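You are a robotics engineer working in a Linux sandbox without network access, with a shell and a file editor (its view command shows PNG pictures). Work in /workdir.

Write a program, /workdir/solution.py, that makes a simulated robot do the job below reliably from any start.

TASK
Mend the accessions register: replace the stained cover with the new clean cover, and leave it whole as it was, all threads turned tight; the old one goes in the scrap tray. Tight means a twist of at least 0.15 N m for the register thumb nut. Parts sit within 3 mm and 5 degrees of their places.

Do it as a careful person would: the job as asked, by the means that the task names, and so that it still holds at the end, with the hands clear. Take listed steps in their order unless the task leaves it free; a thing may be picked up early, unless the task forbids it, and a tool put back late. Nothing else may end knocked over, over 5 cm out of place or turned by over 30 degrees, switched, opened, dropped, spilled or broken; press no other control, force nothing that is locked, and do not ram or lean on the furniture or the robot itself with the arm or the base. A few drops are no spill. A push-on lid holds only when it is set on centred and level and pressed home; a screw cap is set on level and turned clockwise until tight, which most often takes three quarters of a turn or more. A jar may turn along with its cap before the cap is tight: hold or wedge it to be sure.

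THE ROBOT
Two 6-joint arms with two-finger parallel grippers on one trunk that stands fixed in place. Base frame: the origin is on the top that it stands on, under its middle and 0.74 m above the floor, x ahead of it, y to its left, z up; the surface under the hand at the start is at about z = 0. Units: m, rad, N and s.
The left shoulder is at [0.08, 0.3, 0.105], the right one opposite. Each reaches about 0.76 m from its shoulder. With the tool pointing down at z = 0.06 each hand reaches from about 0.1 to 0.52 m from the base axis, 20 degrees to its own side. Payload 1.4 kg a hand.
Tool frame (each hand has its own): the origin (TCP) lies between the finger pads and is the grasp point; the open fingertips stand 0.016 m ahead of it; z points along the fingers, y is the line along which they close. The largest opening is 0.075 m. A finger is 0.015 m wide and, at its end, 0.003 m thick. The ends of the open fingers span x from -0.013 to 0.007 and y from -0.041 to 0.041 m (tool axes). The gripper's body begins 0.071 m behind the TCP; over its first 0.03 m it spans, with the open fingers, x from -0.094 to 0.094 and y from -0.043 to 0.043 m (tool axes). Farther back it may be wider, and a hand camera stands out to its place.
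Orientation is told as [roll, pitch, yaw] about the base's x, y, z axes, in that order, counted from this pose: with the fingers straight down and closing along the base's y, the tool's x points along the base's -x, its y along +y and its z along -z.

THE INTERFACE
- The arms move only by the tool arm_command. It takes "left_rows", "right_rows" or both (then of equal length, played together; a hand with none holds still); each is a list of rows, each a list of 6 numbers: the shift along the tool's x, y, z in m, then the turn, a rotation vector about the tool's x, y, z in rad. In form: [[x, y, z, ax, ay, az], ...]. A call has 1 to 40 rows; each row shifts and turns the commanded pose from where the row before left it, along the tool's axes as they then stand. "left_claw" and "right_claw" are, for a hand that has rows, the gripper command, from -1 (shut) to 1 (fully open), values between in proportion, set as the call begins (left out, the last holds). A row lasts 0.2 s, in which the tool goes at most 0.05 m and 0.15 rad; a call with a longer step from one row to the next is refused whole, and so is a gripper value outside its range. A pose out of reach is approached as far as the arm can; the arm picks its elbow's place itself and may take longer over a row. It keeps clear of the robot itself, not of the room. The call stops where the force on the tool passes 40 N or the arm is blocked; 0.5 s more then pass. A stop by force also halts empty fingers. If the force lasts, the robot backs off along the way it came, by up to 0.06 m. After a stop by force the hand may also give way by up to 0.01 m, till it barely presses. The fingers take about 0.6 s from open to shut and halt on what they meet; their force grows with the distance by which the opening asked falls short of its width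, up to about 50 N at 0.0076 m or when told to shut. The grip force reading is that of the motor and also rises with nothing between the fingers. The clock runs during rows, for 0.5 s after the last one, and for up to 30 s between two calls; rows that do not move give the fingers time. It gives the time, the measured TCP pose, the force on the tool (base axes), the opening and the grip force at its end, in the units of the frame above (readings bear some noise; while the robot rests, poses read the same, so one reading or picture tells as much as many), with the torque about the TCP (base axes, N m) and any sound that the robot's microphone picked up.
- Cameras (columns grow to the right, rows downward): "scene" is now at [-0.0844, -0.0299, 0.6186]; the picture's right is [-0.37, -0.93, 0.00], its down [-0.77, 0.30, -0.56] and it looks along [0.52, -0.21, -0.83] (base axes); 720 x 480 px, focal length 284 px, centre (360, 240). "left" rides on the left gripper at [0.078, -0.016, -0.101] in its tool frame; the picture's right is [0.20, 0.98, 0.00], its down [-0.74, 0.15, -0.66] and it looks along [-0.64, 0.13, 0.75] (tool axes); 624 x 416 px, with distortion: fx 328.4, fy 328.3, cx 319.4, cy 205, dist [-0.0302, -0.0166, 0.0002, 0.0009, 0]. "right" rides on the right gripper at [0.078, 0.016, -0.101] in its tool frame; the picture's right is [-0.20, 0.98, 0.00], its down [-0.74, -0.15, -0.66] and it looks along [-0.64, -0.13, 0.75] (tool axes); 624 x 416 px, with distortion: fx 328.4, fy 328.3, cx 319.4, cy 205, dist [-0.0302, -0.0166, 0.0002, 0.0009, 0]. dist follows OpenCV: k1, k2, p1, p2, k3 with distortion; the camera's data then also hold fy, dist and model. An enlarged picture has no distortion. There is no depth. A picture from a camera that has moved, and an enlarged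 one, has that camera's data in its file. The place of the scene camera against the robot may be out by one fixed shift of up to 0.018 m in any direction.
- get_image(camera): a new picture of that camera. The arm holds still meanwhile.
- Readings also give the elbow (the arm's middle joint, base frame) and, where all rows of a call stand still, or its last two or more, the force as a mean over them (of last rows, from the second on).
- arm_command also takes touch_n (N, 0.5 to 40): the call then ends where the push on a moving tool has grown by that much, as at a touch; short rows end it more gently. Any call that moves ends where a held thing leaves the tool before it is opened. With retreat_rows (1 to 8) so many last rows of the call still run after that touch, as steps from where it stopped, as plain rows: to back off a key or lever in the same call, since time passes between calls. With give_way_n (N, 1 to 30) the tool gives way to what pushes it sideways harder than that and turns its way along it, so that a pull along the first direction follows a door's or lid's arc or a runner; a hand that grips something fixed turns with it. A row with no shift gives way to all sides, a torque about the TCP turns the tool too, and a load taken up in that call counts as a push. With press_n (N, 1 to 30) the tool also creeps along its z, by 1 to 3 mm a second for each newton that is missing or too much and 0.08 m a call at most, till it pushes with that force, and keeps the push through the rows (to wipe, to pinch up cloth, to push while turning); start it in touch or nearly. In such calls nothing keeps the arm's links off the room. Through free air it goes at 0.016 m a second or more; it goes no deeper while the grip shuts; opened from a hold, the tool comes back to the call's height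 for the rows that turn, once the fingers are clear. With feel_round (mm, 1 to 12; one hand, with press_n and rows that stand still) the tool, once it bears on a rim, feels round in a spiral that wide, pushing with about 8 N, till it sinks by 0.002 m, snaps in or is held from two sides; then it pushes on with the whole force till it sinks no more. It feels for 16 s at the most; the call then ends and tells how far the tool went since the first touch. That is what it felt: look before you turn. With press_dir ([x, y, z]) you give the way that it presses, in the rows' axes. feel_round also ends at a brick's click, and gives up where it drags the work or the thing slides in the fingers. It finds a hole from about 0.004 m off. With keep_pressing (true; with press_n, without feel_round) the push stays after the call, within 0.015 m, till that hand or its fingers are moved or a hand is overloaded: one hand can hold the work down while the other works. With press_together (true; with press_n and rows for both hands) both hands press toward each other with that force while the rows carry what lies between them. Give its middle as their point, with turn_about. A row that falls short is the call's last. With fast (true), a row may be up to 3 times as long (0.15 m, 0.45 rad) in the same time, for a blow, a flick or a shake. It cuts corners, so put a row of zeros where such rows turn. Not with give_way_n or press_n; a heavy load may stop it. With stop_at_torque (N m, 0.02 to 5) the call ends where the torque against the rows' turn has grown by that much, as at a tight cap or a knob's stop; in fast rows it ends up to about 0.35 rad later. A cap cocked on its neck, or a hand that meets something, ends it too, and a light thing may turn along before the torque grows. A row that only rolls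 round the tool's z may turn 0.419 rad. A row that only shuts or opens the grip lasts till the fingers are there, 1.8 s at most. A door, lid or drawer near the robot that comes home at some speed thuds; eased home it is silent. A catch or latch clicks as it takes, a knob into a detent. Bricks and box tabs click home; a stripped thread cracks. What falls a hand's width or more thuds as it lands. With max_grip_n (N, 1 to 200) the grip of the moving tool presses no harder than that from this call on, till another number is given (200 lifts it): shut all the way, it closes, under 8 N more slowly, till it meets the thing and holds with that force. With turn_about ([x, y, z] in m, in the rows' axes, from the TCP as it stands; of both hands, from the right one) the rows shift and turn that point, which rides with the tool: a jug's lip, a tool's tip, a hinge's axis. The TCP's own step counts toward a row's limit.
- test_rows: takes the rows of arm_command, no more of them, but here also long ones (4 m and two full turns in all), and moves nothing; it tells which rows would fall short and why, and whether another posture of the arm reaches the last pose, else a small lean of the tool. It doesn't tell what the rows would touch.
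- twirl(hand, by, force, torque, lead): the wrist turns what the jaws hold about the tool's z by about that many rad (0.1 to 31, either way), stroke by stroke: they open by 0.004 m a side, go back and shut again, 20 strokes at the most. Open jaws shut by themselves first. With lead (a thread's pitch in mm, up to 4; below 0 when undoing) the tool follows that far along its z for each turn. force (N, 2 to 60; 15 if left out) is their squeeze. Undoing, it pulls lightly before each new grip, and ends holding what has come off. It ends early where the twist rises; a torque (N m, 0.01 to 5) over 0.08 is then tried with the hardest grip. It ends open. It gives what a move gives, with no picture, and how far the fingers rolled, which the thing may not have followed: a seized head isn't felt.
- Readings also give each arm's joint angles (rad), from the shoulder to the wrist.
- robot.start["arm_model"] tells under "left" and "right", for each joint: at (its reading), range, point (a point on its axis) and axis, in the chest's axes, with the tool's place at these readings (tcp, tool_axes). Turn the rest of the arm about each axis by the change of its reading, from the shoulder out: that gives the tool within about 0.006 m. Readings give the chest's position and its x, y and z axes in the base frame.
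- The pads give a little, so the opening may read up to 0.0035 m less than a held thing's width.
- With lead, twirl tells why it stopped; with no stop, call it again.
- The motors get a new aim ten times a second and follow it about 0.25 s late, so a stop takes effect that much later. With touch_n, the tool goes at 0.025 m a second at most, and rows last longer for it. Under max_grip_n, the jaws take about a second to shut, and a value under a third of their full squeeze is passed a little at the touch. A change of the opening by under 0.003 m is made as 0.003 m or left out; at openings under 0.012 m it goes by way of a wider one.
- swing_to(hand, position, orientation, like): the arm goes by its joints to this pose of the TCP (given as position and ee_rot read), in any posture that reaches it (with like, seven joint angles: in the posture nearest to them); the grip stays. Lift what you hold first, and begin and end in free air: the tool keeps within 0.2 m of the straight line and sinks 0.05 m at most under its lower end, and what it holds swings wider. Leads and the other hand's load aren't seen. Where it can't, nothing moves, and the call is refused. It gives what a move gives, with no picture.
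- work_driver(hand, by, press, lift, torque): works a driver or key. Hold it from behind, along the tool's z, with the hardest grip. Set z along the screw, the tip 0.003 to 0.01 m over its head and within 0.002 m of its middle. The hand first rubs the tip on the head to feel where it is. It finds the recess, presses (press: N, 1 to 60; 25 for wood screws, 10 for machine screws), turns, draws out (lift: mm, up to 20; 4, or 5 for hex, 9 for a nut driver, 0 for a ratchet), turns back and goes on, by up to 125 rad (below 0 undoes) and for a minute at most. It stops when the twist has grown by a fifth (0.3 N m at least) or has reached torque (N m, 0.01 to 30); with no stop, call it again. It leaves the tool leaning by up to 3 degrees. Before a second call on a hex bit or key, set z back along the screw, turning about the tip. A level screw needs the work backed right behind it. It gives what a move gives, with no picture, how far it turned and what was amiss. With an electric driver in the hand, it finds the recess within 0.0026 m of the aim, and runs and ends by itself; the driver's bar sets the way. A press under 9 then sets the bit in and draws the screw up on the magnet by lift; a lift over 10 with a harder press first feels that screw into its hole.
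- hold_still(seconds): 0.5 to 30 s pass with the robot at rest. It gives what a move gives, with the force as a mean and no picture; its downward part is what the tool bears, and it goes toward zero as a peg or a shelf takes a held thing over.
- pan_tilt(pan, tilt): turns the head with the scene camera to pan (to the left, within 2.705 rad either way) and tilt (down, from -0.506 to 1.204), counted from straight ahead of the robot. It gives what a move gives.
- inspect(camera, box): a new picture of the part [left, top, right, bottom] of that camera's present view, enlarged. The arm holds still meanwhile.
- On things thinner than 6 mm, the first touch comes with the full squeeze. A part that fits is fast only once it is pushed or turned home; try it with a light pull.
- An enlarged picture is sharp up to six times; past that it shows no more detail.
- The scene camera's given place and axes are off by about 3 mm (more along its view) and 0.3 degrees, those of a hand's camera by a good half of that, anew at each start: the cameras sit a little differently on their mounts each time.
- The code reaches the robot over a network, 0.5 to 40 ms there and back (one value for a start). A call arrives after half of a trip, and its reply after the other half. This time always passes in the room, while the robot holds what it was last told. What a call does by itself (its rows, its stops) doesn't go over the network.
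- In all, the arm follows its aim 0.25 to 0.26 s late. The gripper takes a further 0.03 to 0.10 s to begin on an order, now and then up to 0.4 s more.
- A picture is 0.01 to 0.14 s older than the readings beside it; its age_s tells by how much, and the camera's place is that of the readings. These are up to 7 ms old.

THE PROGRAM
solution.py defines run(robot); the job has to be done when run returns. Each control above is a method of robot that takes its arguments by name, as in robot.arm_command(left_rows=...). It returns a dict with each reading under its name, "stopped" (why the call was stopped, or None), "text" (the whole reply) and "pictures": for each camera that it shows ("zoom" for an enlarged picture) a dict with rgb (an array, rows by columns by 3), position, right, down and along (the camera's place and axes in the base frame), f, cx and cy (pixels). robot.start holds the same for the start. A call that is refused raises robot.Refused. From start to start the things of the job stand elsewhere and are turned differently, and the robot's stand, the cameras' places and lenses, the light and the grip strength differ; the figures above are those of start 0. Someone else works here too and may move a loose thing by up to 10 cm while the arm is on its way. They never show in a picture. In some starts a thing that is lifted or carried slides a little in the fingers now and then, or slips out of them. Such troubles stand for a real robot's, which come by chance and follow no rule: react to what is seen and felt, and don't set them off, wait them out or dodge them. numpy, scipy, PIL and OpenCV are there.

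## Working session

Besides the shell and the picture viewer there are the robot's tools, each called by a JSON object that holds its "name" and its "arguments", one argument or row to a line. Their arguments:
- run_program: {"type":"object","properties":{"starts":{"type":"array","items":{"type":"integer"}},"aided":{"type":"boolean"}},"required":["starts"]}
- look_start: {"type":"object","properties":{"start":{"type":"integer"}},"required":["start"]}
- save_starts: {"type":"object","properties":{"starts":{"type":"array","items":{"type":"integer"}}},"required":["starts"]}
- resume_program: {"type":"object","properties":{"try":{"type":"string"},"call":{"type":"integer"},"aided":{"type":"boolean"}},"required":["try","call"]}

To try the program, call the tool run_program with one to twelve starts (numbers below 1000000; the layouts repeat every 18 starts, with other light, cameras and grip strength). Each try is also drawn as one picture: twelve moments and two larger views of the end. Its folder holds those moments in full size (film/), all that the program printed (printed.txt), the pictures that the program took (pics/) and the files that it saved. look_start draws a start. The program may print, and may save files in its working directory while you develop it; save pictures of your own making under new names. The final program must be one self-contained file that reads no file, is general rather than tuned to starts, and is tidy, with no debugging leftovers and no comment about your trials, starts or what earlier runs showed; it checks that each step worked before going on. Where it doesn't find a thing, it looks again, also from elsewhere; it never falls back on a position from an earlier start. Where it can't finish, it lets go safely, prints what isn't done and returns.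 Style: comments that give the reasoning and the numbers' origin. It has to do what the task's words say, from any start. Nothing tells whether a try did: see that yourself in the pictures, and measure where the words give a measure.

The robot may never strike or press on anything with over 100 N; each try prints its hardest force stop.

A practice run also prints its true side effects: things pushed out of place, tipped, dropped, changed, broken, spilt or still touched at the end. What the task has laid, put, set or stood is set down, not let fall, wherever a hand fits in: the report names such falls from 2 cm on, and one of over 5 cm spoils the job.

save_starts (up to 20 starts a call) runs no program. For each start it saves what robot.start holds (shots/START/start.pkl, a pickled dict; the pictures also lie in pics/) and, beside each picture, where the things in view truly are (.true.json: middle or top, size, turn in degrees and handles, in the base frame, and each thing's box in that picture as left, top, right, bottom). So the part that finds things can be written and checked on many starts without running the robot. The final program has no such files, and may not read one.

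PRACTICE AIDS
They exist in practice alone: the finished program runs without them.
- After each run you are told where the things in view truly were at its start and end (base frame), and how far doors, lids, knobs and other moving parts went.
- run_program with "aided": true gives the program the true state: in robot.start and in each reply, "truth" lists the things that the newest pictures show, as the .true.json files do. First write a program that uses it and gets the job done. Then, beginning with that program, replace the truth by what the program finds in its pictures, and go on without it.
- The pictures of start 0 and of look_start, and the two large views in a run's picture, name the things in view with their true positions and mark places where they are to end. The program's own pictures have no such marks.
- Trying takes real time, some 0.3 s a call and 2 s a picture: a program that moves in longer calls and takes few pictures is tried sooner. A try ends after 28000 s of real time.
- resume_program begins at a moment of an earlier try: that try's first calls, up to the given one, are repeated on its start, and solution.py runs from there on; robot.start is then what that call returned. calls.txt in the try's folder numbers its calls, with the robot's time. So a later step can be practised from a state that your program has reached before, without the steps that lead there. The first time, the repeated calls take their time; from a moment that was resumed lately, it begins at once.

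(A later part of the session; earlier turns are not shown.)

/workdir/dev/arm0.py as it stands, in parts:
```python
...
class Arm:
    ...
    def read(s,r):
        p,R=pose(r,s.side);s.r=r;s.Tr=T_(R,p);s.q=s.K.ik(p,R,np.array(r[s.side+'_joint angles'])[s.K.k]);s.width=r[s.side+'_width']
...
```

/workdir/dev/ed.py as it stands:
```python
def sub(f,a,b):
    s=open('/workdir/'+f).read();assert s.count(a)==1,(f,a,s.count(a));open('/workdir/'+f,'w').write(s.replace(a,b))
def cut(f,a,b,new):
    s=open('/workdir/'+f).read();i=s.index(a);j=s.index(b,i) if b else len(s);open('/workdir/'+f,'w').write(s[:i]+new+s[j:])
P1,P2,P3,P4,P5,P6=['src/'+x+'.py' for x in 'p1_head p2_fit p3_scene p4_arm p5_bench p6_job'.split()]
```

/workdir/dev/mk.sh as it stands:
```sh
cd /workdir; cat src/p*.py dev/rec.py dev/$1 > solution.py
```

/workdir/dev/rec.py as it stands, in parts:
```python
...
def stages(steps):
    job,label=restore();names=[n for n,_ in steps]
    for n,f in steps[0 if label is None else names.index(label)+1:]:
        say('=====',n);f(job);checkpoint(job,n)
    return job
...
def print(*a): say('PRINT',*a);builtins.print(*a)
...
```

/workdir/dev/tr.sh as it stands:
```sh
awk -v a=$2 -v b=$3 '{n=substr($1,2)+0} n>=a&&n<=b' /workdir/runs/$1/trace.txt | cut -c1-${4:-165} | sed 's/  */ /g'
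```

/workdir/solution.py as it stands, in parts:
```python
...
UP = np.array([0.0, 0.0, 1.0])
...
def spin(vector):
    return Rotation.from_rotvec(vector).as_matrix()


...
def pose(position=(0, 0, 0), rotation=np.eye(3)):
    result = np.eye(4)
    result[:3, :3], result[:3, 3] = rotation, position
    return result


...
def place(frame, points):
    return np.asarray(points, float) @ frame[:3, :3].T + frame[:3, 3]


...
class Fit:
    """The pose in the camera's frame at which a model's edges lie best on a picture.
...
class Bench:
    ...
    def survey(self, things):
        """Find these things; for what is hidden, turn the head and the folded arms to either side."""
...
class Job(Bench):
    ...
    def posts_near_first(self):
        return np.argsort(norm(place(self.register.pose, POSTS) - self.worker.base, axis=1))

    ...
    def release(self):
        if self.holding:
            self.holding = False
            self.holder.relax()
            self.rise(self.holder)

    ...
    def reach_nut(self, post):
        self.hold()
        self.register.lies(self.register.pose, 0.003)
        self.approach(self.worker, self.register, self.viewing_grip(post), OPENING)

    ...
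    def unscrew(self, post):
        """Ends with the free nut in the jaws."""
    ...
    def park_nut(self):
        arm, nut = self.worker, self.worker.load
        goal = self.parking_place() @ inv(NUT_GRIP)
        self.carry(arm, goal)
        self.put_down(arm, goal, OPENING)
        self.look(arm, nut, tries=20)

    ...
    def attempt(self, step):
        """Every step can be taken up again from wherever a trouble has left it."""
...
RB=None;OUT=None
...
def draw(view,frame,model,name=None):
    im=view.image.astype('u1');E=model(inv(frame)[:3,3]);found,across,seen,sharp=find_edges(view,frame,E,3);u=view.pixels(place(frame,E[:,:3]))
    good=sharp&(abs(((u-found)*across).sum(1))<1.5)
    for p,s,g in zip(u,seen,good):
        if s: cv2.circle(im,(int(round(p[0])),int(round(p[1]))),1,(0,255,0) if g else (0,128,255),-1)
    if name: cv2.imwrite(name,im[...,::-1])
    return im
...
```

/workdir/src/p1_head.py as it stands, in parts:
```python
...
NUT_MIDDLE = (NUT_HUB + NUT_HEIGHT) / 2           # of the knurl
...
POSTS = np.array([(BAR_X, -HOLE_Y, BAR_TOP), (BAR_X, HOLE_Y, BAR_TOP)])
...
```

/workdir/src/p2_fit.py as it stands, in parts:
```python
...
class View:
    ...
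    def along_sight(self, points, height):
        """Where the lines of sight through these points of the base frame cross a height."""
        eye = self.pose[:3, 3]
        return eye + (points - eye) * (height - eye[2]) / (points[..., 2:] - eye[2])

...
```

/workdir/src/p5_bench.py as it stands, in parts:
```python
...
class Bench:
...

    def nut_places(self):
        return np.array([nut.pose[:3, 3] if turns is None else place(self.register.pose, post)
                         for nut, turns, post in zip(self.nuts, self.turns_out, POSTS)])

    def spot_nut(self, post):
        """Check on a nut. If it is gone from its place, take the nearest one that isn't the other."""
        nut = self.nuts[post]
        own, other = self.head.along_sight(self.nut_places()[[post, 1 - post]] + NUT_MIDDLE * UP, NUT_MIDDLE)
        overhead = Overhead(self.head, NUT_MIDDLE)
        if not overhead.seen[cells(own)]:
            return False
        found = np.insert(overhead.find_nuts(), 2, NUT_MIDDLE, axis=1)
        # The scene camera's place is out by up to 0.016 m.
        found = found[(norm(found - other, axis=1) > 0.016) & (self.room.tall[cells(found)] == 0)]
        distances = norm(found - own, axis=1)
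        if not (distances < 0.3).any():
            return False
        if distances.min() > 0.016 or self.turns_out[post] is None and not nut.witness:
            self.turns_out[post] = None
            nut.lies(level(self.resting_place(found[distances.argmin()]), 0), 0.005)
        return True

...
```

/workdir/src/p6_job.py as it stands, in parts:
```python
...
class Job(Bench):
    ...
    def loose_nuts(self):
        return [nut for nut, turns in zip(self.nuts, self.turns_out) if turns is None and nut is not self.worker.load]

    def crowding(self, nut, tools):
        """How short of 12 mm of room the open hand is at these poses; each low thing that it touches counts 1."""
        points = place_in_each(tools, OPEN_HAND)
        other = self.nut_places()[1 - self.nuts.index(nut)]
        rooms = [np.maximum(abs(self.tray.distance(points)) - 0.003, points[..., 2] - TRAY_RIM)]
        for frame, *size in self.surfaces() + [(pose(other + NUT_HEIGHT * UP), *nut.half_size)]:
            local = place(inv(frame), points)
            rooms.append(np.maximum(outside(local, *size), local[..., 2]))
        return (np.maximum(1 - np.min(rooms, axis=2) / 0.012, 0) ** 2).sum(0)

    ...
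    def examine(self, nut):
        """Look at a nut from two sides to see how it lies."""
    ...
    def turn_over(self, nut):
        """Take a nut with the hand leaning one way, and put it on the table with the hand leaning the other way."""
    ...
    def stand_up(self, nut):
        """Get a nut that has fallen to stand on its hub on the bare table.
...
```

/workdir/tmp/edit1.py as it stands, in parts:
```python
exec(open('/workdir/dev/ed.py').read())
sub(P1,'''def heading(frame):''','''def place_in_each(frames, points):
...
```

```bash
cd /workdir; cat > dev/e14.py <<'E'
rng=np.random.default_rng(int(abs(hash(str(0)))%1)+1)
def nuts_true():
    for e in RB.log[::-1]:
        if e['r'].get('truth'): return [(np.round(np.array(t['centre'])*1e3).astype(int).tolist(),t['tilt']) for t in e['r']['truth'] if 'nut' in t['name'] and 'centre' in t]
_ex=Job.examine
def _ex2(s,nut):
    m=place(nut.pose,NUT_MIDDLE*UP)
    try: _ex(s,nut)
    finally: say('EXAM from',(m*1e3).round(),'to',(place(nut.pose,NUT_MIDDLE*UP)*1e3).round(1),'tilt',round(np.degrees(np.arccos(nut.pose[2,2]))),'true',nuts_true())
Job.examine=_ex2
_ffn=fit_fallen_nut
def fit_fallen_nut(views,middle):
    global say
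    keep,say=say,lambda *a:None;Fit.__init__=_fit
    try: r=_ffn(views,middle)
    finally: say=keep;Fit.__init__=_fit2
    pickle.dump((views,middle,r,nuts_true()),open(f'views{RB.n:03d}.pkl','wb'))
    cv2.imwrite(f'x{RB.n:03d}.jpg',np.hstack([draw(v,inv(v.pose)@r,nut_edges) for v in views])[...,::-1]);return r
FLIP=pose(NUT_MIDDLE*UP,spin((np.pi,0,0)))@pose(-NUT_MIDDLE*UP)
def go():
    j=Job(RB);j.attempt(j.find_things);j.attempt(j.draw_near_new_cover)
    post=j.posts_near_first()[0];nut=j.nuts[post]
    def first():
        if j.turns_out[post] is not None: j.reach_nut(post);j.unscrew(post);j.park_nut()
    j.attempt(first);j.release();j.survey([nut])
    def flips():
        for k in range(2):
            j.examine(nut);nut.pose=nut.pose@FLIP;j.turn_over(nut);j.survey([nut])
    say('===== spoil');j.attempt(flips)
    say('===== recover');say('RESULT',j.attempt(lambda:j.stand_up(nut)),nuts_true())
E
bash dev/mk.sh e14.py; python -c "import ast;ast.parse(open('solution.py').read())"; python dev/plan.py 2>&1 | cut -c1-200
```

```text
Traceback (most recent call last):
  File "/workdir/dev/plan.py", line 32, in <module>
    j=setup(s);print(s,moves(j,j.old,j.in_tray()),'|',moves(j,j.new,j.over_posts()),flush=True)
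  File "/workdir/dev/plan.py", line 11, in setup
    a=j.worker;a.angles=j.arc(p,[.5],.02)[0];a.load=j.nuts[p];j.turns_out[p]=None;j.nuts[p].lies(j.parking_place()@inv(NUT_GRIP),.001);a.load=None
                                                                                                 ~~~~~~~~~~~~~~~^^
  File "<string>", line 1647, in parking_place
  File "<string>", line 1622, in crowding
  File "<string>", line 1077, in nut_places
TypeError: 'NoneType' object is not subscriptable
```

```bash
cd /workdir; cat > tmp/edit2.py <<'E'
exec(open('/workdir/dev/ed.py').read())
cut(P5,"    def nut_places(self):","    def spot_nut",'''    def nut_place(self, post):
        return self.nuts[post].pose[:3, 3] if self.turns_out[post] is None else place(self.register.pose, POSTS[post])

''')
sub(P5,'''        nut = self.nuts[post]
        own, other = self.head.along_sight(self.nut_places()[[post, 1 - post]] + NUT_MIDDLE * UP, NUT_MIDDLE)
''','''        nut, feet = self.nuts[post], np.array([self.nut_place(post), self.nut_place(1 - post)])
        own, other = self.head.along_sight(feet + NUT_MIDDLE * UP, NUT_MIDDLE)
''')
sub(P6,"self.nut_places()[1 - self.nuts.index(nut)]","self.nut_place(1 - self.nuts.index(nut))")
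E
python tmp/edit2.py; sed -i 's/j.parking_place()@inv(NUT_GRIP)/j.parking_place()/' dev/plan.py; time python dev/plan.py 2>&1 | cut -c1-200; bash dev/mk.sh e14.py
```

```text
0  [r t0.00 y-2 r0.32>0.28 c88 o89] |  [l t0.00 y-2 r0.30>0.43 c45 o102]
1  [r t0.30 y-3 r0.52>0.29 c33 o74] |  [l t0.00 y-2 r0.28>0.40 c15 o103]
2  [r t0.30 y-7 r0.48>0.29 c64 o113] |  [l t0.00 y2 r0.23>0.15 c34 o29 via [0.3  0.33 0.  ] 22] [l t0.00 y-2 r0.16>0.38 c37 o32]
3  [r t0.30 y-7 r0.47>0.29 c60 o113] |  [l t0.00 y-2 r0.14>0.38 c21 o16]
4  [r t0.15 y-0 r0.48>0.29 c43 o85] |  [l t0.00 y-2 r0.27>0.29 c67 o75]
5  [r t0.00 y-2 r0.37>0.28 c56 o79] |  [r t0.15 y-4 r0.48>0.33 c17 o87]
6  [l t0.45 y-9 r0.39>0.52 c36 o160] |  [l t0.00 y-2 r0.27>0.38 c56 o86]
7  [r t0.30 y-7 r0.48>0.29 c72 o113] |  [l t0.00 y-2 r0.36>0.37 c76 o104]
8  [l t0.30 y-7 r0.20>0.50 c28 o79] |  [l t0.00 y-2 r0.21>0.24 c46 o49]
9  [l t0.45 y-9 r0.29>0.52 c38 o100] |  [l t0.30 y-3 r0.16>0.17 c26 o21 via [0.29 0.42 0.  ] 45] [l t0.00 y-2 r0.17>0.32 c37 o32]
10  [r t0.15 y-4 r0.46>0.29 c40 o111] |  slide [0.06 0.  ] at [0. 0.] [l t0.00 y-2 r0.17>0.35 c32 o40]
11  [l t0.30 y-7 r0.26>0.48 c76 o113] |  [l t0.00 y-2 r0.27>0.29 c56 o80]
12  [r t0.15 y-4 r0.41>0.29 c79 o116] |  slide [0.06 0.  ] at [0. 0.] [l t0.00 y2 r0.19>0.33 c32 o39]
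13  [l t0.00 y-2 r0.40>0.37 c61 o102] |  slide [-0.11  0.05] at [0. 0.] [l t0.00 y-2 r0.47>0.38 c118 o113]
14  [l t0.30 y-7 r0.25>0.50 c28 o119] |  [l t0.00 y2 r0.20>0.16 c36 o31 via [0.27 0.43 0.  ] 45] [l t0.00 y-2 r0.16>0.29 c24 o19]
15  [r t0.45 y-9 r0.51>0.29 c33 o105] |  [l t0.00 y-2 r0.41>0.33 c20 o65]
16  [l t0.00 y-2 r0.38>0.39 c56 o104 via [ 0.34 -0.02  0.02] -113] [r t0.00 y2 r0.48>0.29 c57 o89] |  [l t0.00 y-2 r0.19>0.38 c60 o57]
17  [l t0.00 y-2 r0.41>0.37 c52 o112] |  slide [-0.15  0.  ] at [0. 0.] [l t0.00 y-2 r0.43>0.36 c104 o150]
real	0m16.349s
user	0m15.820s
sys	0m0.522s
```

{"name": "run_program", "arguments": {
  "starts": [0,2,9],
  "aided": true
}}

```text
start 0: the program ran to its end; ended at 204 s after 90 calls; force stops 0; side effects: none; picture: runs/037_start0/film.png
truly, at the start (base frame, m): accessions register middle [0.253, -0.129, 0.023], turned -86.0 degrees; clean cover middle [0.222, 0.139, 0.007], turned 178.0 degrees; register thumb nut middle [0.205, -0.042, 0.042], turned -86.0 degrees; register thumb nut middle [0.288, -0.035, 0.042], turned -86.0 degrees; stained cover middle [0.253, -0.129, 0.029], turned -86.0 degrees; scrap tray top [0.34, -0.38, 0.004], turned -90.0 degrees; scrap tray middle [0.34, -0.38, 0.012], turned -90.0 degrees; register leaflet middle [0.536, 0.083, 0.133], turned -71.0 degrees
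truly, at the end (base frame, m): accessions register middle [0.253, -0.129, 0.023], turned -86.0 degrees; clean cover middle [0.222, 0.139, 0.007], turned 178.0 degrees; register thumb nut middle [0.192, 0.017, 0.007], turned 18.0 degrees; register thumb nut middle [0.288, -0.035, 0.042], turned -86.0 degrees; stained cover middle [0.253, -0.129, 0.029], turned -86.0 degrees; scrap tray top [0.34, -0.38, 0.004], turned -90.0 degrees; scrap tray middle [0.34, -0.38, 0.012], turned -90.0 degrees; register leaflet middle [0.536, 0.083, 0.133], turned -71.0 degrees
on.py", line 2208, in flips
    j.examine(nut);nut.pose=nut.pose@FLIP;j.turn_over(nut);j.survey([nut])
  File "solution.py", line 2188, in _ex2
    try: _ex(s,nut)
  File "solution.py", line 1688, in examine
    nut.lies(fit_fallen_nut(views, middle), 0.002, tilt=0.02)
  File "solution.py", line 2197, in fit_fallen_nut
    pickle.dump((views,middle,r,nuts_true()),open(f'views{RB.n:03d}.pkl','wb'))
_pickle.PicklingError: Can't pickle <class '<run_path>.View'>: import of module '<run_path>' failed

start 2: the program ran to its end; ended at 203 s after 87 calls; force stops 0; side effects: none; picture: runs/037_start2/film.png
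truly, at the start (base frame, m): accessions register middle [0.347, 0.01, 0.023], turned -85.0 degrees; clean cover middle [0.299, 0.289, 0.007], turned 69.0 degrees; register thumb nut middle [0.297, 0.097, 0.042], turned -85.0 degrees; register thumb nut middle [0.38, 0.105, 0.042], turned -85.0 degrees; stained cover middle [0.347, 0.01, 0.029], turned -85.0 degrees; scrap tray top [0.34, -0.28, 0.004], turned -90.0 degrees; scrap tray middle [0.34, -0.28, 0.012], turned -90.0 degrees; register leaflet middle [0.604, 0.128, 0.133], turned -91.0 degrees
truly, at the end (base frame, m): accessions register middle [0.347, 0.011, 0.023], turned -85.0 degrees; clean cover middle [0.299, 0.289, 0.007], turned 69.0 degrees; register thumb nut middle [0.217, 0.091, 0.007], turned 22.0 degrees; register thumb nut middle [0.381, 0.105, 0.042], turned -85.0 degrees; stained cover middle [0.347, 0.011, 0.029], turned -85.0 degrees; scrap tray top [0.34, -0.28, 0.004], turned -90.0 degrees; scrap tray middle [0.34, -0.28, 0.012], turned -90.0 degrees; register leaflet middle [0.604, 0.128, 0.133], turned -91.0 degrees
on.py", line 2208, in flips
    j.examine(nut);nut.pose=nut.pose@FLIP;j.turn_over(nut);j.survey([nut])
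  File "solution.py", line 2188, in _ex2
    try: _ex(s,nut)
  File "solution.py", line 1688, in examine
    nut.lies(fit_fallen_nut(views, middle), 0.002, tilt=0.02)
  File "solution.py", line 2197, in fit_fallen_nut
    pickle.dump((views,middle,r,nuts_true()),open(f'views{RB.n:03d}.pkl','wb'))
_pickle.PicklingError: Can't pickle <class '<run_path>.View'>: import of module '<run_path>' failed

start 9: the program ran to its end; ended at 210 s after 91 calls; force stops 0; side effects: none; picture: runs/037_start9/film.png
truly, at the start (base frame, m): accessions register middle [0.341, 0.112, 0.023], turned -93.0 degrees; clean cover middle [0.246, 0.377, 0.007], turned 71.0 degrees; register thumb nut middle [0.303, 0.204, 0.042], turned -93.0 degrees; register thumb nut middle [0.387, 0.201, 0.042], turned -93.0 degrees; stained cover middle [0.341, 0.112, 0.029], turned -93.0 degrees; scrap tray top [0.34, -0.23, 0.004], turned -90.0 degrees; scrap tray middle [0.34, -0.23, 0.012], turned -90.0 degrees; register leaflet middle [0.579, 0.176, 0.133], turned -94.0 degrees
truly, at the end (base frame, m): accessions register middle [0.341, 0.111, 0.023], turned -93.0 degrees; clean cover middle [0.246, 0.377, 0.007], turned 71.0 degrees; register thumb nut middle [0.345, 0.259, 0.007], turned 44.0 degrees; register thumb nut middle [0.387, 0.2, 0.042], turned -93.0 degrees; stained cover middle [0.341, 0.111, 0.029], turned -93.0 degrees; scrap tray top [0.34, -0.23, 0.004], turned -90.0 degrees; register leaflet middle [0.579, 0.176, 0.133], turned -94.0 degrees; scrap tray middle [0.34, -0.23, 0.012], turned -90.0 degrees
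on.py", line 2208, in flips
    j.examine(nut);nut.pose=nut.pose@FLIP;j.turn_over(nut);j.survey([nut])
  File "solution.py", line 2188, in _ex2
    try: _ex(s,nut)
  File "solution.py", line 1688, in examine
    nut.lies(fit_fallen_nut(views, middle), 0.002, tilt=0.02)
  File "solution.py", line 2197, in fit_fallen_nut
    pickle.dump((views,middle,r,nuts_true()),open(f'views{RB.n:03d}.pkl','wb'))
_pickle.PicklingError: Can't pickle <class '<run_path>.View'>: import of module '<run_path>' failed
```

```bash
cd /workdir; python - <<'E'
s=open('dev/e14.py').read()
s=s.replace("pickle.dump((views,middle","pickle.dump(([v.__dict__ for v in views],middle")
s=s[:s.index('def go():')]+'''def first(j):
    j.attempt(j.find_things);j.attempt(j.draw_near_new_cover);post=j.posts_near_first()[0]
    def f():
        if j.turns_out[post] is not None: j.reach_nut(post);j.unscrew(post);j.park_nut()
    j.attempt(f);j.release();j.survey(j.loose_nuts())
def flips(j):
    nut=j.loose_nuts()[0]
    for k in range(2):
        j.examine(nut);nut.pose=nut.pose@FLIP;j.turn_over(nut);j.survey([nut])
def recover(j):
    nut=j.loose_nuts()[0];say('RESULT',j.attempt(lambda:j.stand_up(nut)),nuts_true())
def go(): stages([('first',first),('flips',flips),('recover',recover)])
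'''
open('dev/e14.py','w').write(s)
E
bash dev/mk.sh e14.py
```

```text
(no output)
```

{"name": "run_program", "arguments": {
  "starts": [0,2,9],
  "aided": true
}}

```text
start 0: the program ran to its end; ended at 386 s after 163 calls; force stops 0; side effects: none; picture: runs/038_start0/film.png
truly, at the start (base frame, m): accessions register middle [0.253, -0.129, 0.023], turned -86.0 degrees; clean cover middle [0.222, 0.139, 0.007], turned 178.0 degrees; register thumb nut middle [0.205, -0.042, 0.042], turned -86.0 degrees; register thumb nut middle [0.288, -0.035, 0.042], turned -86.0 degrees; stained cover middle [0.253, -0.129, 0.029], turned -86.0 degrees; scrap tray top [0.34, -0.38, 0.004], turned -90.0 degrees; scrap tray middle [0.34, -0.38, 0.012], turned -90.0 degrees; register leaflet middle [0.536, 0.083, 0.133], turned -71.0 degrees
truly, at the end (base frame, m): accessions register middle [0.254, -0.134, 0.023], turned -85.0 degrees; clean cover middle [0.222, 0.138, 0.007], turned 178.0 degrees; register thumb nut middle [0.164, 0.011, 0.007], turned -36.0 degrees; register thumb nut middle [0.288, -0.039, 0.042], turned -85.0 degrees; stained cover middle [0.254, -0.133, 0.029], turned -85.0 degrees; scrap tray top [0.34, -0.38, 0.004], turned -90.0 degrees; scrap tray middle [0.34, -0.38, 0.012], turned -90.0 degrees; register leaflet middle [0.536, 0.083, 0.133], turned -71.0 degrees

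start 2: the program ran to its end; ended at 494 s after 209 calls; force stops 0; side effects: none; picture: runs/038_start2/film.png
truly, at the start (base frame, m): accessions register middle [0.347, 0.01, 0.023], turned -85.0 degrees; clean cover middle [0.299, 0.289, 0.007], turned 69.0 degrees; register thumb nut middle [0.297, 0.097, 0.042], turned -85.0 degrees; register thumb nut middle [0.38, 0.105, 0.042], turned -85.0 degrees; stained cover middle [0.347, 0.01, 0.029], turned -85.0 degrees; scrap tray top [0.34, -0.28, 0.004], turned -90.0 degrees; scrap tray middle [0.34, -0.28, 0.012], turned -90.0 degrees; register leaflet middle [0.604, 0.128, 0.133], turned -91.0 degrees
truly, at the end (base frame, m): accessions register middle [0.347, 0.01, 0.023], turned -85.0 degrees; clean cover middle [0.299, 0.289, 0.007], turned 69.0 degrees; register thumb nut middle [0.109, 0.057, 0.013], turned -79.0 degrees; register thumb nut middle [0.381, 0.105, 0.042], turned -85.0 degrees; stained cover middle [0.347, 0.01, 0.029], turned -85.0 degrees; scrap tray top [0.34, -0.28, 0.004], turned -90.0 degrees; scrap tray middle [0.34, -0.28, 0.012], turned -90.0 degrees
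Trouble: the left arm was stopped on its way
Trouble: the left arm was stopped on its way
Trouble: the left arm was stopped on its way
Trouble: the left arm was stopped on its way
Trouble: the left arm was stopped on its way
Trouble: the left arm was stopped on its way
Trouble: the left arm was stopped on its way
Trouble: the left arm was stopped on its way

start 9: the program ran to its end; ended at 635 s after 284 calls; force stops 0; side effects: none; picture: runs/038_start9/film.png
truly, at the start (base frame, m): accessions register middle [0.341, 0.112, 0.023], turned -93.0 degrees; clean cover middle [0.246, 0.377, 0.007], turned 71.0 degrees; register thumb nut middle [0.303, 0.204, 0.042], turned -93.0 degrees; register thumb nut middle [0.387, 0.201, 0.042], turned -93.0 degrees; stained cover middle [0.341, 0.112, 0.029], turned -93.0 degrees; scrap tray top [0.34, -0.23, 0.004], turned -90.0 degrees; scrap tray middle [0.34, -0.23, 0.012], turned -90.0 degrees; register leaflet middle [0.579, 0.176, 0.133], turned -94.0 degrees
truly, at the end (base frame, m): accessions register middle [0.341, 0.111, 0.023], turned -93.0 degrees; clean cover middle [0.246, 0.377, 0.007], turned 71.0 degrees; register thumb nut middle [0.084, 0.079, 0.007], turned 59.0 degrees; register thumb nut middle [0.387, 0.2, 0.042], turned -93.0 degrees; stained cover middle [0.341, 0.111, 0.029], turned -93.0 degrees; scrap tray top [0.34, -0.23, 0.004], turned -90.0 degrees; scrap tray middle [0.34, -0.23, 0.012], turned -90.0 degrees
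Trouble: the jaws missed a thumb nut
Trouble: the jaws missed a thumb nut
Trouble: the jaws missed a thumb nut
Trouble: the thumb nut has slipped or was stopped on its way
Trouble: the left arm was stopped on its way
Trouble: the left arm was stopped on its way
Trouble: the left arm was stopped on its way
Trouble: the left arm was stopped on its way
```

```bash
cd /workdir; for s in 0 2 9; do echo == $s; grep -E "PRINT|STOP|=====|EXAM|RESULT|CHECKP|NOTE" runs/038_start$s/trace.txt | cut -c1-200; done
```

```text
== 0
[0 0] ===== first
[87 194] CHECKPOINT first call 87
[87 194] ===== flips
[93 206] EXAM from [182.  20.   8.] to [180.6  20.1   6.3] tilt 1 true [([189, 21, 7], 0), ([288, -35, 42], 0)]
[116 264] EXAM from [120.   0.   8.] to [118.5  -1.8  10. ] tilt 91 true [([124, 0, 13], 90), ([288, -39, 42], 0)]
[132 302] CHECKPOINT flips call 132
[132 302] ===== recover
[138 315] EXAM from [141.  16.   8.] to [138.7  13.2  10.4] tilt 91 true [([146, 15, 13], 90), ([288, -39, 42], 0)]
[161 378] EXAM from [157.  11.   8.] to [153.3   9.7   6.9] tilt 1 true [([164, 11, 7], 0), ([288, -39, 42], 0)]
[162 378] RESULT True [([164, 11, 7], 0), ([288, -39, 42], 0)]
[163 386] CHECKPOINT recover call 163
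== 2
[0 0] ===== first
[84 194] CHECKPOINT first call 84
[84 194] ===== flips
[90 206] EXAM from [213. 100.   8.] to [211.1 102.4  11.3] tilt 2 true [([218, 95, 7], 0), ([381, 105, 42], 0)]
[111 263] EXAM from [113. 105.   8.] to [117.8 101.7  11.6] tilt 90 true [([120, 97, 13], 90), ([381, 105, 42], 0)]
[127 301] CHECKPOINT flips call 127
[127 301] ===== recover
[133 314] EXAM from [136.  28.   8.] to [134.1  23.1  11.2] tilt 179 true [([141, 18, 7], 180), ([381, 105, 42], 0)]
[150 362] NOTE left hand out of reach, approa row 29 (row 29: the arm would meet the robot's body; short by 0.005 m and 0.017 rad)
[151 363] EXAM from [100.  65.   8.] to [99.8 65.   7.9] tilt 0 true [([109, 57, 13], 90), ([381, 105, 42], 0)]
[151 363] PRINT Trouble: the left arm was stopped on its way
[159 382] NOTE left hand out of reach, approa row 28 (row 28: the arm would meet the robot's body; short by 0.006 m and 0.035 rad)
[160 383] EXAM from [100.  65.   8.] to [99.8 65.   7.9] tilt 0 true [([109, 57, 13], 90), ([381, 105, 42], 0)]
[160 383] PRINT Trouble: the left arm was stopped on its way
[167 400] NOTE left hand out of reach, approa row 28 (row 28: the arm would meet the robot's body; short by 0.006 m and 0.035 rad)
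[168 401] EXAM from [100.  65.   8.] to [99.8 65.   7.9] tilt 0 true [([109, 57, 13], 90), ([381, 105, 42], 0)]
[168 401] PRINT Trouble: the left arm was stopped on its way
[175 418] NOTE left hand out of reach, approa row 27 (row 27: the arm would meet the robot's body; short by 0.004 m and 0.017 rad)
[176 419] EXAM from [100.  64.   8.] to [100.   64.5   7.9] tilt 0 true [([109, 57, 13], 90), ([381, 105, 42], 0)]
[176 419] PRINT Trouble: the left arm was stopped on its way
[183 436] NOTE left hand out of reach, approa row 27 (row 27: the arm would meet the robot's body; short by 0.004 m and 0.017 rad)
[184 437] EXAM from [100.  65.   8.] to [99.8 65.   7.9] tilt 0 true [([109, 57, 13], 90), ([381, 105, 42], 0)]
[184 437] PRINT Trouble: the left arm was stopped on its way
[191 455] NOTE left hand out of reach, approa row 27 (row 27: the arm would meet the robot's body; short by 0.004 m and 0.017 rad)
[192 456] EXAM from [100.  65.   8.] to [99.8 65.   7.9] tilt 0 true [([109, 57, 13], 90), ([381, 105, 42], 0)]
[192 456] PRINT Trouble: the left arm was stopped on its way
[199 473] NOTE left hand out of reach, approa row 28 (row 28: the arm would meet the robot's body; short by 0.006 m and 0.035 rad)
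[200 474] EXAM from [100.  65.   8.] to [99.8 65.   7.9] tilt 0 true [([109, 57, 13], 90), ([381, 105, 42], 0)]
[200 474] PRINT Trouble: the left arm was stopped on its way
[207 492] NOTE left hand out of reach, approa row 27 (row 27: the arm would meet the robot's body; short by 0.004 m and 0.017 rad)
[208 493] EXAM from [100.  65.   8.] to [99.8 65.   7.9] tilt 0 true [([109, 57, 13], 90), ([381, 105, 42], 0)]
[208 493] PRINT Trouble: the left arm was stopped on its way
[208 493] RESULT False [([109, 57, 13], 90), ([381, 105, 42], 0)]
[209 494] CHECKPOINT recover call 209
== 9
[0 0] ===== first
[86 199] CHECKPOINT first call 86
[86 199] ===== flips
[92 210] EXAM from [339. 279.   8.] to [339.3 279.8   7.8] tilt 2 true [([341, 267, 7], 0), ([387, 200, 42], 0)]
[115 263] EXAM from [216. 183.   8.] to [214.3 180.2   9.5] tilt 90 true [([215, 170, 13], 90), ([387, 200, 42], 0)]
[131 302] CHECKPOINT flips call 131
[131 302] ===== recover
[137 313] EXAM from [188. 141.   8.] to [188.1 137.9   7.1] tilt 179 true [([198, 129, 13], 139), ([387, 200, 42], 0)]
[161 371] EXAM from [114.  96.   8.] to [111.9  89.9  14.2] tilt 92 true [([112, 85, 13], 90), ([387, 200, 42], 0)]
[163 384] NOTE left hand out of reach, approa row 4 (row 4: the arm would meet the robot's body; short by 0.006 m and 0.0 rad)
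[165 386] NOTE left hand out of reach, approa row 1 (row 1: the arm would meet the robot's body; short by 0.008 m and 0.017 rad)
[167 388] NOTE left hand out of reach, approa row 1 (row 1: the arm would meet the robot's body; short by 0.008 m and 0.017 rad)
[169 389] NOTE left hand out of reach, approa row 1 (row 1: the arm would meet the robot's body; short by 0.009 m and 0.017 rad)
[171 391] NOTE left hand out of reach, approa row 1 (row 1: the arm would meet the robot's body; short by 0.008 m and 0.017 rad)
[173 393] NOTE left hand out of reach, approa row 1 (row 1: the arm would meet the robot's body; short by 0.008 m and 0.017 rad)
[175 396] PRINT Trouble: the jaws missed a thumb nut
[190 426] EXAM from [112.  90.  14.] to [108.7  87.5  22.9] tilt 80 true [([112, 85, 13], 90), ([387, 200, 42], 0)]
[196 444] PRINT Trouble: the jaws missed a thumb nut
[209 469] EXAM from [109.  88.  23.] to [108.1  89.4  24.7] tilt 97 true [([110, 82, 12], 90), ([387, 200, 42], 0)]
[213 487] STOP stopped in row 1 (left hand): the held thing left the tool; the commanded pose is now the measured one
[214 488] PRINT Trouble: the jaws missed a thumb nut
[227 514] EXAM from [ 97. 100.   8.] to [95.9 94.9 12.6] tilt 90 true [([97, 90, 12], 90), ([387, 200, 42], 0)]
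[232 533] NOTE left hand out of reach, approa row 5 (row 5: the arm would meet the robot's body; short by 0.005 m and 0.035 rad)
[235 535] NOTE left hand out of reach, approa row 2 (row 2: the arm would meet the robot's body; short by 0.016 m and 0.122 rad)
[236 536] PRINT Trouble: the thumb nut has slipped or was stopped on its way
[238 537] NOTE left hand out of reach, approa row 1 (row 1: the arm would meet the robot's body; short by 0.005 m and 0.017 rad)
[259 584] NOTE left hand out of reach, approa row 6 (row 6: the arm would meet the robot's body; short by 0.001 m and 0.07 rad)
[260 585] EXAM from [86. 91.  8.] to [86.  91.1  7.9] tilt 0 true [([84, 79, 7], 180), ([387, 200, 42], 0)]
[260 585] PRINT Trouble: the left arm was stopped on its way
[278 630] NOTE left hand out of reach, approa row 7 (row 7: the arm would meet the robot's body; short by 0.002 m and 0.105 rad)
[279 631] EXAM from [84. 91.  8.] to [84.4 91.2  7.9] tilt 0 true [([84, 79, 7], 180), ([387, 200, 42], 0)]
[279 631] PRINT Trouble: the left arm was stopped on its way
[280 632] NOTE left hand out of reach, approa row 1 (row 1: the arm would meet the robot's body; short by 0.006 m and 0.017 rad)
[281 633] PRINT Trouble: the left arm was stopped on its way
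[282 633] NOTE left hand out of reach, approa row 1 (row 1: the arm would meet the robot's body; short by 0.006 m and 0.017 rad)
[283 634] PRINT Trouble: the left arm was stopped on its way
[283 634] RESULT False [([84, 79, 7], 180), ([387, 200, 42], 0)]
[284 635] CHECKPOINT recover call 284
```

```bash
cd /workdir; bash dev/tr.sh 038_start0 93 132 | grep -v "> "; echo; bash dev/tr.sh 038_start9 115 162 | grep -v "> "; python - <<'E'
import cv2,numpy as np,glob
fs=sorted(glob.glob('runs/038_start9/x*.jpg'))[:6];print(fs)
cv2.imwrite('tmp/m.png',np.vstack([np.hstack([cv2.resize(cv2.imread(f),(800,267)) for f in fs[k:k+2]]) for k in (0,2,4)]))
E
```

```text
[93 206] fit nut_edges OK 85 0.790 [1.8 0.8 2.2] [ 0. -0.1 0. ]
[93 206] EXAM from [182. 20. 8.] to [180.6 20.1 6.3] tilt 1 true [([189, 21, 7], 0), ([288, -35, 42], 0)]
[94 218] mv l 15 tcp [180.2 31.1 88.5] miss [3.1 2.6 0.8] [ -1 -11 7 -2 22 -1] w 74.800 F [ 2.2 -2.8 1.9] Mz 0.100
[95 219] mv l 3 tcp [176.8 28.8 30. ] miss [-0.2 0.5 -3. ] [ 1 11 1 -2 2 0] w 51.700 F [-0.5 -0.4 2.3] Mz 0.060
[96 221] mv l 2 tcp [175.3 31.6 17.3] miss [-1.7 3.3 -0.7] [-1 -4 -2 23 -2 1] w 51.300 F [-1.5 3.8 8.1] Mz -0.100
[97 222] mv l 1 tcp [175.3 31.6 17.4] miss [-1.6 3.3 -0.6] [ 3 -4 -3 23 4 1] w 51.300 F [-0.2 3.5 7.2] Mz -0.120
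[98 223] mv l 1 tcp [176.4 32. 17.3] miss [-0.6 3.7 -0.6] [-3 -5 -1 20 0 -2] w 51.300 F [-2. 3.7 7. ] Mz -0.040
[100 229] mv l 17 tcp [187.6 9.4 84.6] miss [ 4.4 -5.5 5.5] [ -7 -17 -6 -19 -5 -8] w 23.100 F [-1.6 3.9 -2. ] Mz -0.060
[102 234] mv l 19 tcp [113. 0.7 64.6] miss [ 2.9 -2.9 1. ] [ -3 -11 7 -21 6 1] w 23.100 F [ 2.4 -3.1 0. ] Mz -0.050
[103 237] mv l 9 tcp [120. -1.4 35. ] miss [ 2.2 -6.7 1.5] [ 10 -8 -13 -20 7 7] w 23.100 F [-3.2 1.9 0.1] Mz 0.040
[104 240] mv l 6 T tcp [119. 1. 23.6] miss [ 1.2 -4.3 5.1] [ -3 -7 -7 -3 -23 -11] w 23.100 F [0. 1.1 3.8] Mz 0.000
[107 245] mv l 6 tcp [118.6 2.4 85.4] miss [ 0.3 0.2 -0.9] [-1 8 -5 6 0 -2] w 52.400 F [-0.5 -0.6 -2.9] Mz 0.020
[108 250] mv l 19 tcp [250.6 302.4 264.5] miss [-0.4 1.6 -2.4] [-39 -6 14 -7 -43 -25] w 52.400 F [ 0.4 -1.6 -2.1] Mz 0.020
[112 259] mv l 29 tcp [121.5 -0.6 87.4] miss [ 1.5 -0.6 2.4] [ -6 -17 9 -12 -4 -6] w 75.100 F [ 0.3 -0.9 1.6] Mz 0.050
[114 264] mv l 19 tcp [119. 0.9 84.1] miss [-1. 0.9 -0.9] [ 2 -2 7 -3 1 4] w 75.100 F [-1.9 3.7 -1.8] Mz -0.040
[116 264] fit nut_edges OK 84 0.830 [-0.1 -0.5 1.5] [ 0.2 0. -0.1]
[116 264] EXAM from [120. 0. 8.] to [118.5 -1.8 10. ] tilt 91 true [([124, 0, 13], 90), ([288, -39, 42], 0)]
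[117 275] mv l 11 tcp [118.3 -0.9 91.7] miss [-0.3 0.8 -0.2] [-3 -2 5 -1 -4 -2] w 75.100 F [ 1.7 -2.9 0.4] Mz -0.060
[118 276] mv l 3 tcp [118.3 -3.5 36.4] miss [-0.2 -1.6 -0.6] [ 2 2 0 -6 -2 5] w 52.000 F [0.3 0. 1.3] Mz -0.070
[119 278] mv l 2 tcp [118. -1.9 22.1] miss [-0.5 -0. 0.1] [ 1 -4 5 -5 -2 -1] w 52.000 F [-1.1 -0.4 2.1] Mz 0.040
[121 283] mv l 12 tcp [115.7 1. 65.6] miss [ 0.8 3.8 -0.9] [-7 -6 11 2 0 -2] w 23.500 F [ 1.4 0.4 -2.5] Mz -0.010
[123 285] mv l 5 tcp [139.6 19.4 61.6] miss [1.5 0.1 0.1] [-3 -2 1 -3 4 -4] w 23.500 F [ 1.2 -3.7 0.4] Mz 0.040
[124 288] mv l 9 tcp [144.6 21.9 34.4] miss [-1. -0. -2.8] [ 7 7 -1 -4 8 -1] w 23.500 F [-4. 1.9 -0.3] Mz -0.010
[125 290] mv l 4 T tcp [145. 22.5 23.4] miss [-0.6 0.6 1.2] [ 0 -6 3 2 -1 -2] w 23.500 F [-0.7 -1.1 0.9] Mz -0.020
[128 296] mv l 6 tcp [144.9 23.3 84.9] miss [ 0.1 1. -1.4] [-2 5 1 3 1 -2] w 52.400 F [-0.2 -0.5 -2.1] Mz -0.040
[129 300] mv l 17 tcp [249.7 303.3 268. ] miss [-1.4 2.3 0.9] [-31 -3 -3 5 -26 -17] w 52.400 F [-0.5 -1.9 -2.4] Mz 0.040
[132 302] CHECKPOINT flips call 132
[132 302] ===== recover

[115 263] fit nut_edges OK 80 0.730 [-0.3 0.8 0.3] [ 1.2 -0. 0.5]
[115 263] EXAM from [216. 183. 8.] to [214.3 180.2 9.5] tilt 90 true [([215, 170, 13], 90), ([387, 200, 42], 0)]
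[116 273] mv l 6 tcp [213.5 180. 92.1] miss [-0.9 -0.1 0.6] [ 6 -7 2 0 5 6] w 74.900 F [-4.5 0. -2. ] Mz 0.020
[117 274] mv l 3 tcp [214.7 181.2 35.2] miss [ 0.3 1. -1.3] [-3 2 4 -5 2 -5] w 51.800 F [ 0.5 -0.5 1.7] Mz 0.030
[118 276] mv l 2 tcp [213.8 179.5 22.5] miss [-0.5 -0.7 1. ] [ 4 -9 3 0 1 9] w 51.800 F [1.2 0.9 2. ] Mz -0.070
[120 281] mv l 9 tcp [211.2 178.4 52.2] miss [ 1.2 -0.5 -0.2] [ 4 7 -5 0 6 0] w 24.000 F [ 2.8 -0.5 1. ] Mz -0.040
[122 283] mv l 7 tcp [199.2 133.7 51.9] miss [ 1.1 -2.5 0.4] [-1 6 -7 -2 -6 6] w 24.000 F [-1.8 3. -1.2] Mz 0.050
[123 286] mv l 9 tcp [189.4 137.3 34.3] miss [-1.6 0.4 1.4] [ -1 -16 1 7 -10 -6] w 24.000 F [ 2. -2.4 1.1] Mz -0.100
[124 288] mv l 6 T tcp [192.8 135.7 20.7] miss [ 1.8 -1.2 2.8] [ 2 -3 -5 1 12 1] w 24.000 F [-0.2 1. 7.1] Mz -0.100
[127 294] mv l 6 tcp [193.5 136.9 84.4] miss [ 0. 1.3 -1.9] [-4 3 4 -1 -3 -6] w 51.800 F [ 1.3 0.6 -2.9] Mz -0.030
[128 300] mv l 24 tcp [258.5 311.9 272.9] miss [ 0.5 -0.5 1. ] [ 1 4 -7 3 -3 -3] w 51.800 F [-2.4 -1.2 -3.2] Mz 0.070
[131 302] CHECKPOINT flips call 131
[131 302] ===== recover
[133 309] mv l 21 tcp [189.3 139.8 85.9] miss [ 1.3 -0.8 0.9] [-1 1 -5 -1 5 6] w 74.900 F [ 0.8 -0.3 1.6] Mz 0.040
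[135 313] mv l 18 tcp [187.5 141. 85.1] miss [-0.5 0.4 0.1] [ 1 -2 1 1 0 0] w 74.900 F [ 0.7 -0.9 1. ] Mz -0.080
[137 313] fit nut_edges OK 84 0.840 [ 0. -0.2 0.5] [ 0.3 -0.2 -0.2]
[137 313] EXAM from [188. 141. 8.] to [188.1 137.9 7.1] tilt 179 true [([198, 129, 13], 139), ([387, 200, 42], 0)]
[138 325] mv l 13 tcp [190.1 131.9 88.8] miss [ 1.3 -0.1 1.2] [-2 -3 -3 1 6 6] w 74.900 F [-2.1 4.4 -0.6] Mz 0.080
[139 326] mv l 3 tcp [189.7 131.6 35.1] miss [ 0.8 -0.4 2.5] [ 0 -10 -1 3 5 2] w 52.500 F [-1.2 1.2 0.7] Mz 0.040
[140 328] mv l 2 tcp [188.9 133.4 22.8] miss [0.1 1.3 5.2] [-5 -7 -6 21 -3 -3] w 52.500 F [-0.4 -0.4 5.6] Mz -0.020
[141 329] mv l 1 tcp [188.3 132.7 22.5] miss [-0.6 0.7 4.9] [ 1 -7 -5 19 0 -1] w 52.500 F [2.1 1.7 8.7] Mz 0.140
[142 330] mv l 1 tcp [188.9 133.1 22.6] miss [0. 1.1 5. ] [-3 -7 -6 20 0 0] w 52.500 F [-1. -1.6 11.1] Mz -0.180
[143 332] mv l 1 tcp [188.3 132.6 22.5] miss [-0.6 0.6 4.8] [ 2 -7 -6 19 1 1] w 52.500 F [ 1.4 -0.9 13. ] Mz 0.280
[145 337] mv l 9 tcp [188. 142.6 29.7] miss [ 1.4 -2.8 -17.1] [ 0 13 56 -94 -2 -2] w 23.400 F [ 1.3 -3.5 -0.3] Mz 0.030
[147 340] mv l 11 tcp [115.2 92.2 42.3] miss [ 2.1 -1.5 -4.5] [-10 18 2 -16 0 5] w 23.400 F [ 0.3 3.4 -1.8] Mz 0.090
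[148 343] mv l 9 tcp [118.8 99.6 31.6] miss [ 1.7 0.1 -1.6] [ 5 -14 14 -22 19 18] w 23.400 F [ 0.9 -3.2 2.1] Mz 0.080
[149 345] mv l 5 T tcp [117.4 97.4 22.4] miss [ 0.3 -2.1 4.2] [-13 -4 -9 7 -21 0] w 23.400 F [-0.8 1.7 8.3] Mz 0.070
[152 351] mv l 6 tcp [117.1 99.2 84.4] miss [-0.9 2.2 -1.9] [ 0 -2 6 3 2 1] w 52.500 F [-0.9 0.5 -1.6] Mz 0.020
[153 357] mv l 20 tcp [260.4 313.3 268. ] miss [ 2.4 0.8 -4. ] [-14 14 6 -3 -12 -6] w 52.500 F [-0.9 -1.9 -3.7] Mz -0.050
[157 366] mv l 28 tcp [114.4 95.5 84.4] miss [ 0.4 -0.5 -0.6] [-7 4 -2 0 -8 -8] w 74.900 F [ 0.3 -0.4 1.8] Mz 0.050
[159 371] mv l 18 tcp [114.9 97.4 83.6] miss [ 0.9 1.4 -1.4] [-3 -3 8 -5 4 0] w 74.900 F [-0.9 -1.4 -0.4] Mz -0.040
[161 371] fit nut_edges OK 79 0.790 [2.3 0.1 1.6] [ 0.1 0.1 -0.3]
[161 371] EXAM from [114. 96. 8.] to [111.9 89.9 14.2] tilt 92 true [([112, 85, 13], 90), ([387, 200, 42], 0)]
[162 383] mv l 18 tcp [113.8 91.7 96.4] miss [0.7 0. 0.4] [-5 4 -5 5 -3 -4] w 74.900 F [ 0.3 4.1 -2.5] Mz 0.070
['runs/038_start9/x091.jpg', 'runs/038_start9/x114.jpg', 'runs/038_start9/x136.jpg', 'runs/038_start9/x160.jpg', 'runs/038_start9/x189.jpg', 'runs/038_start9/x208.jpg']
```

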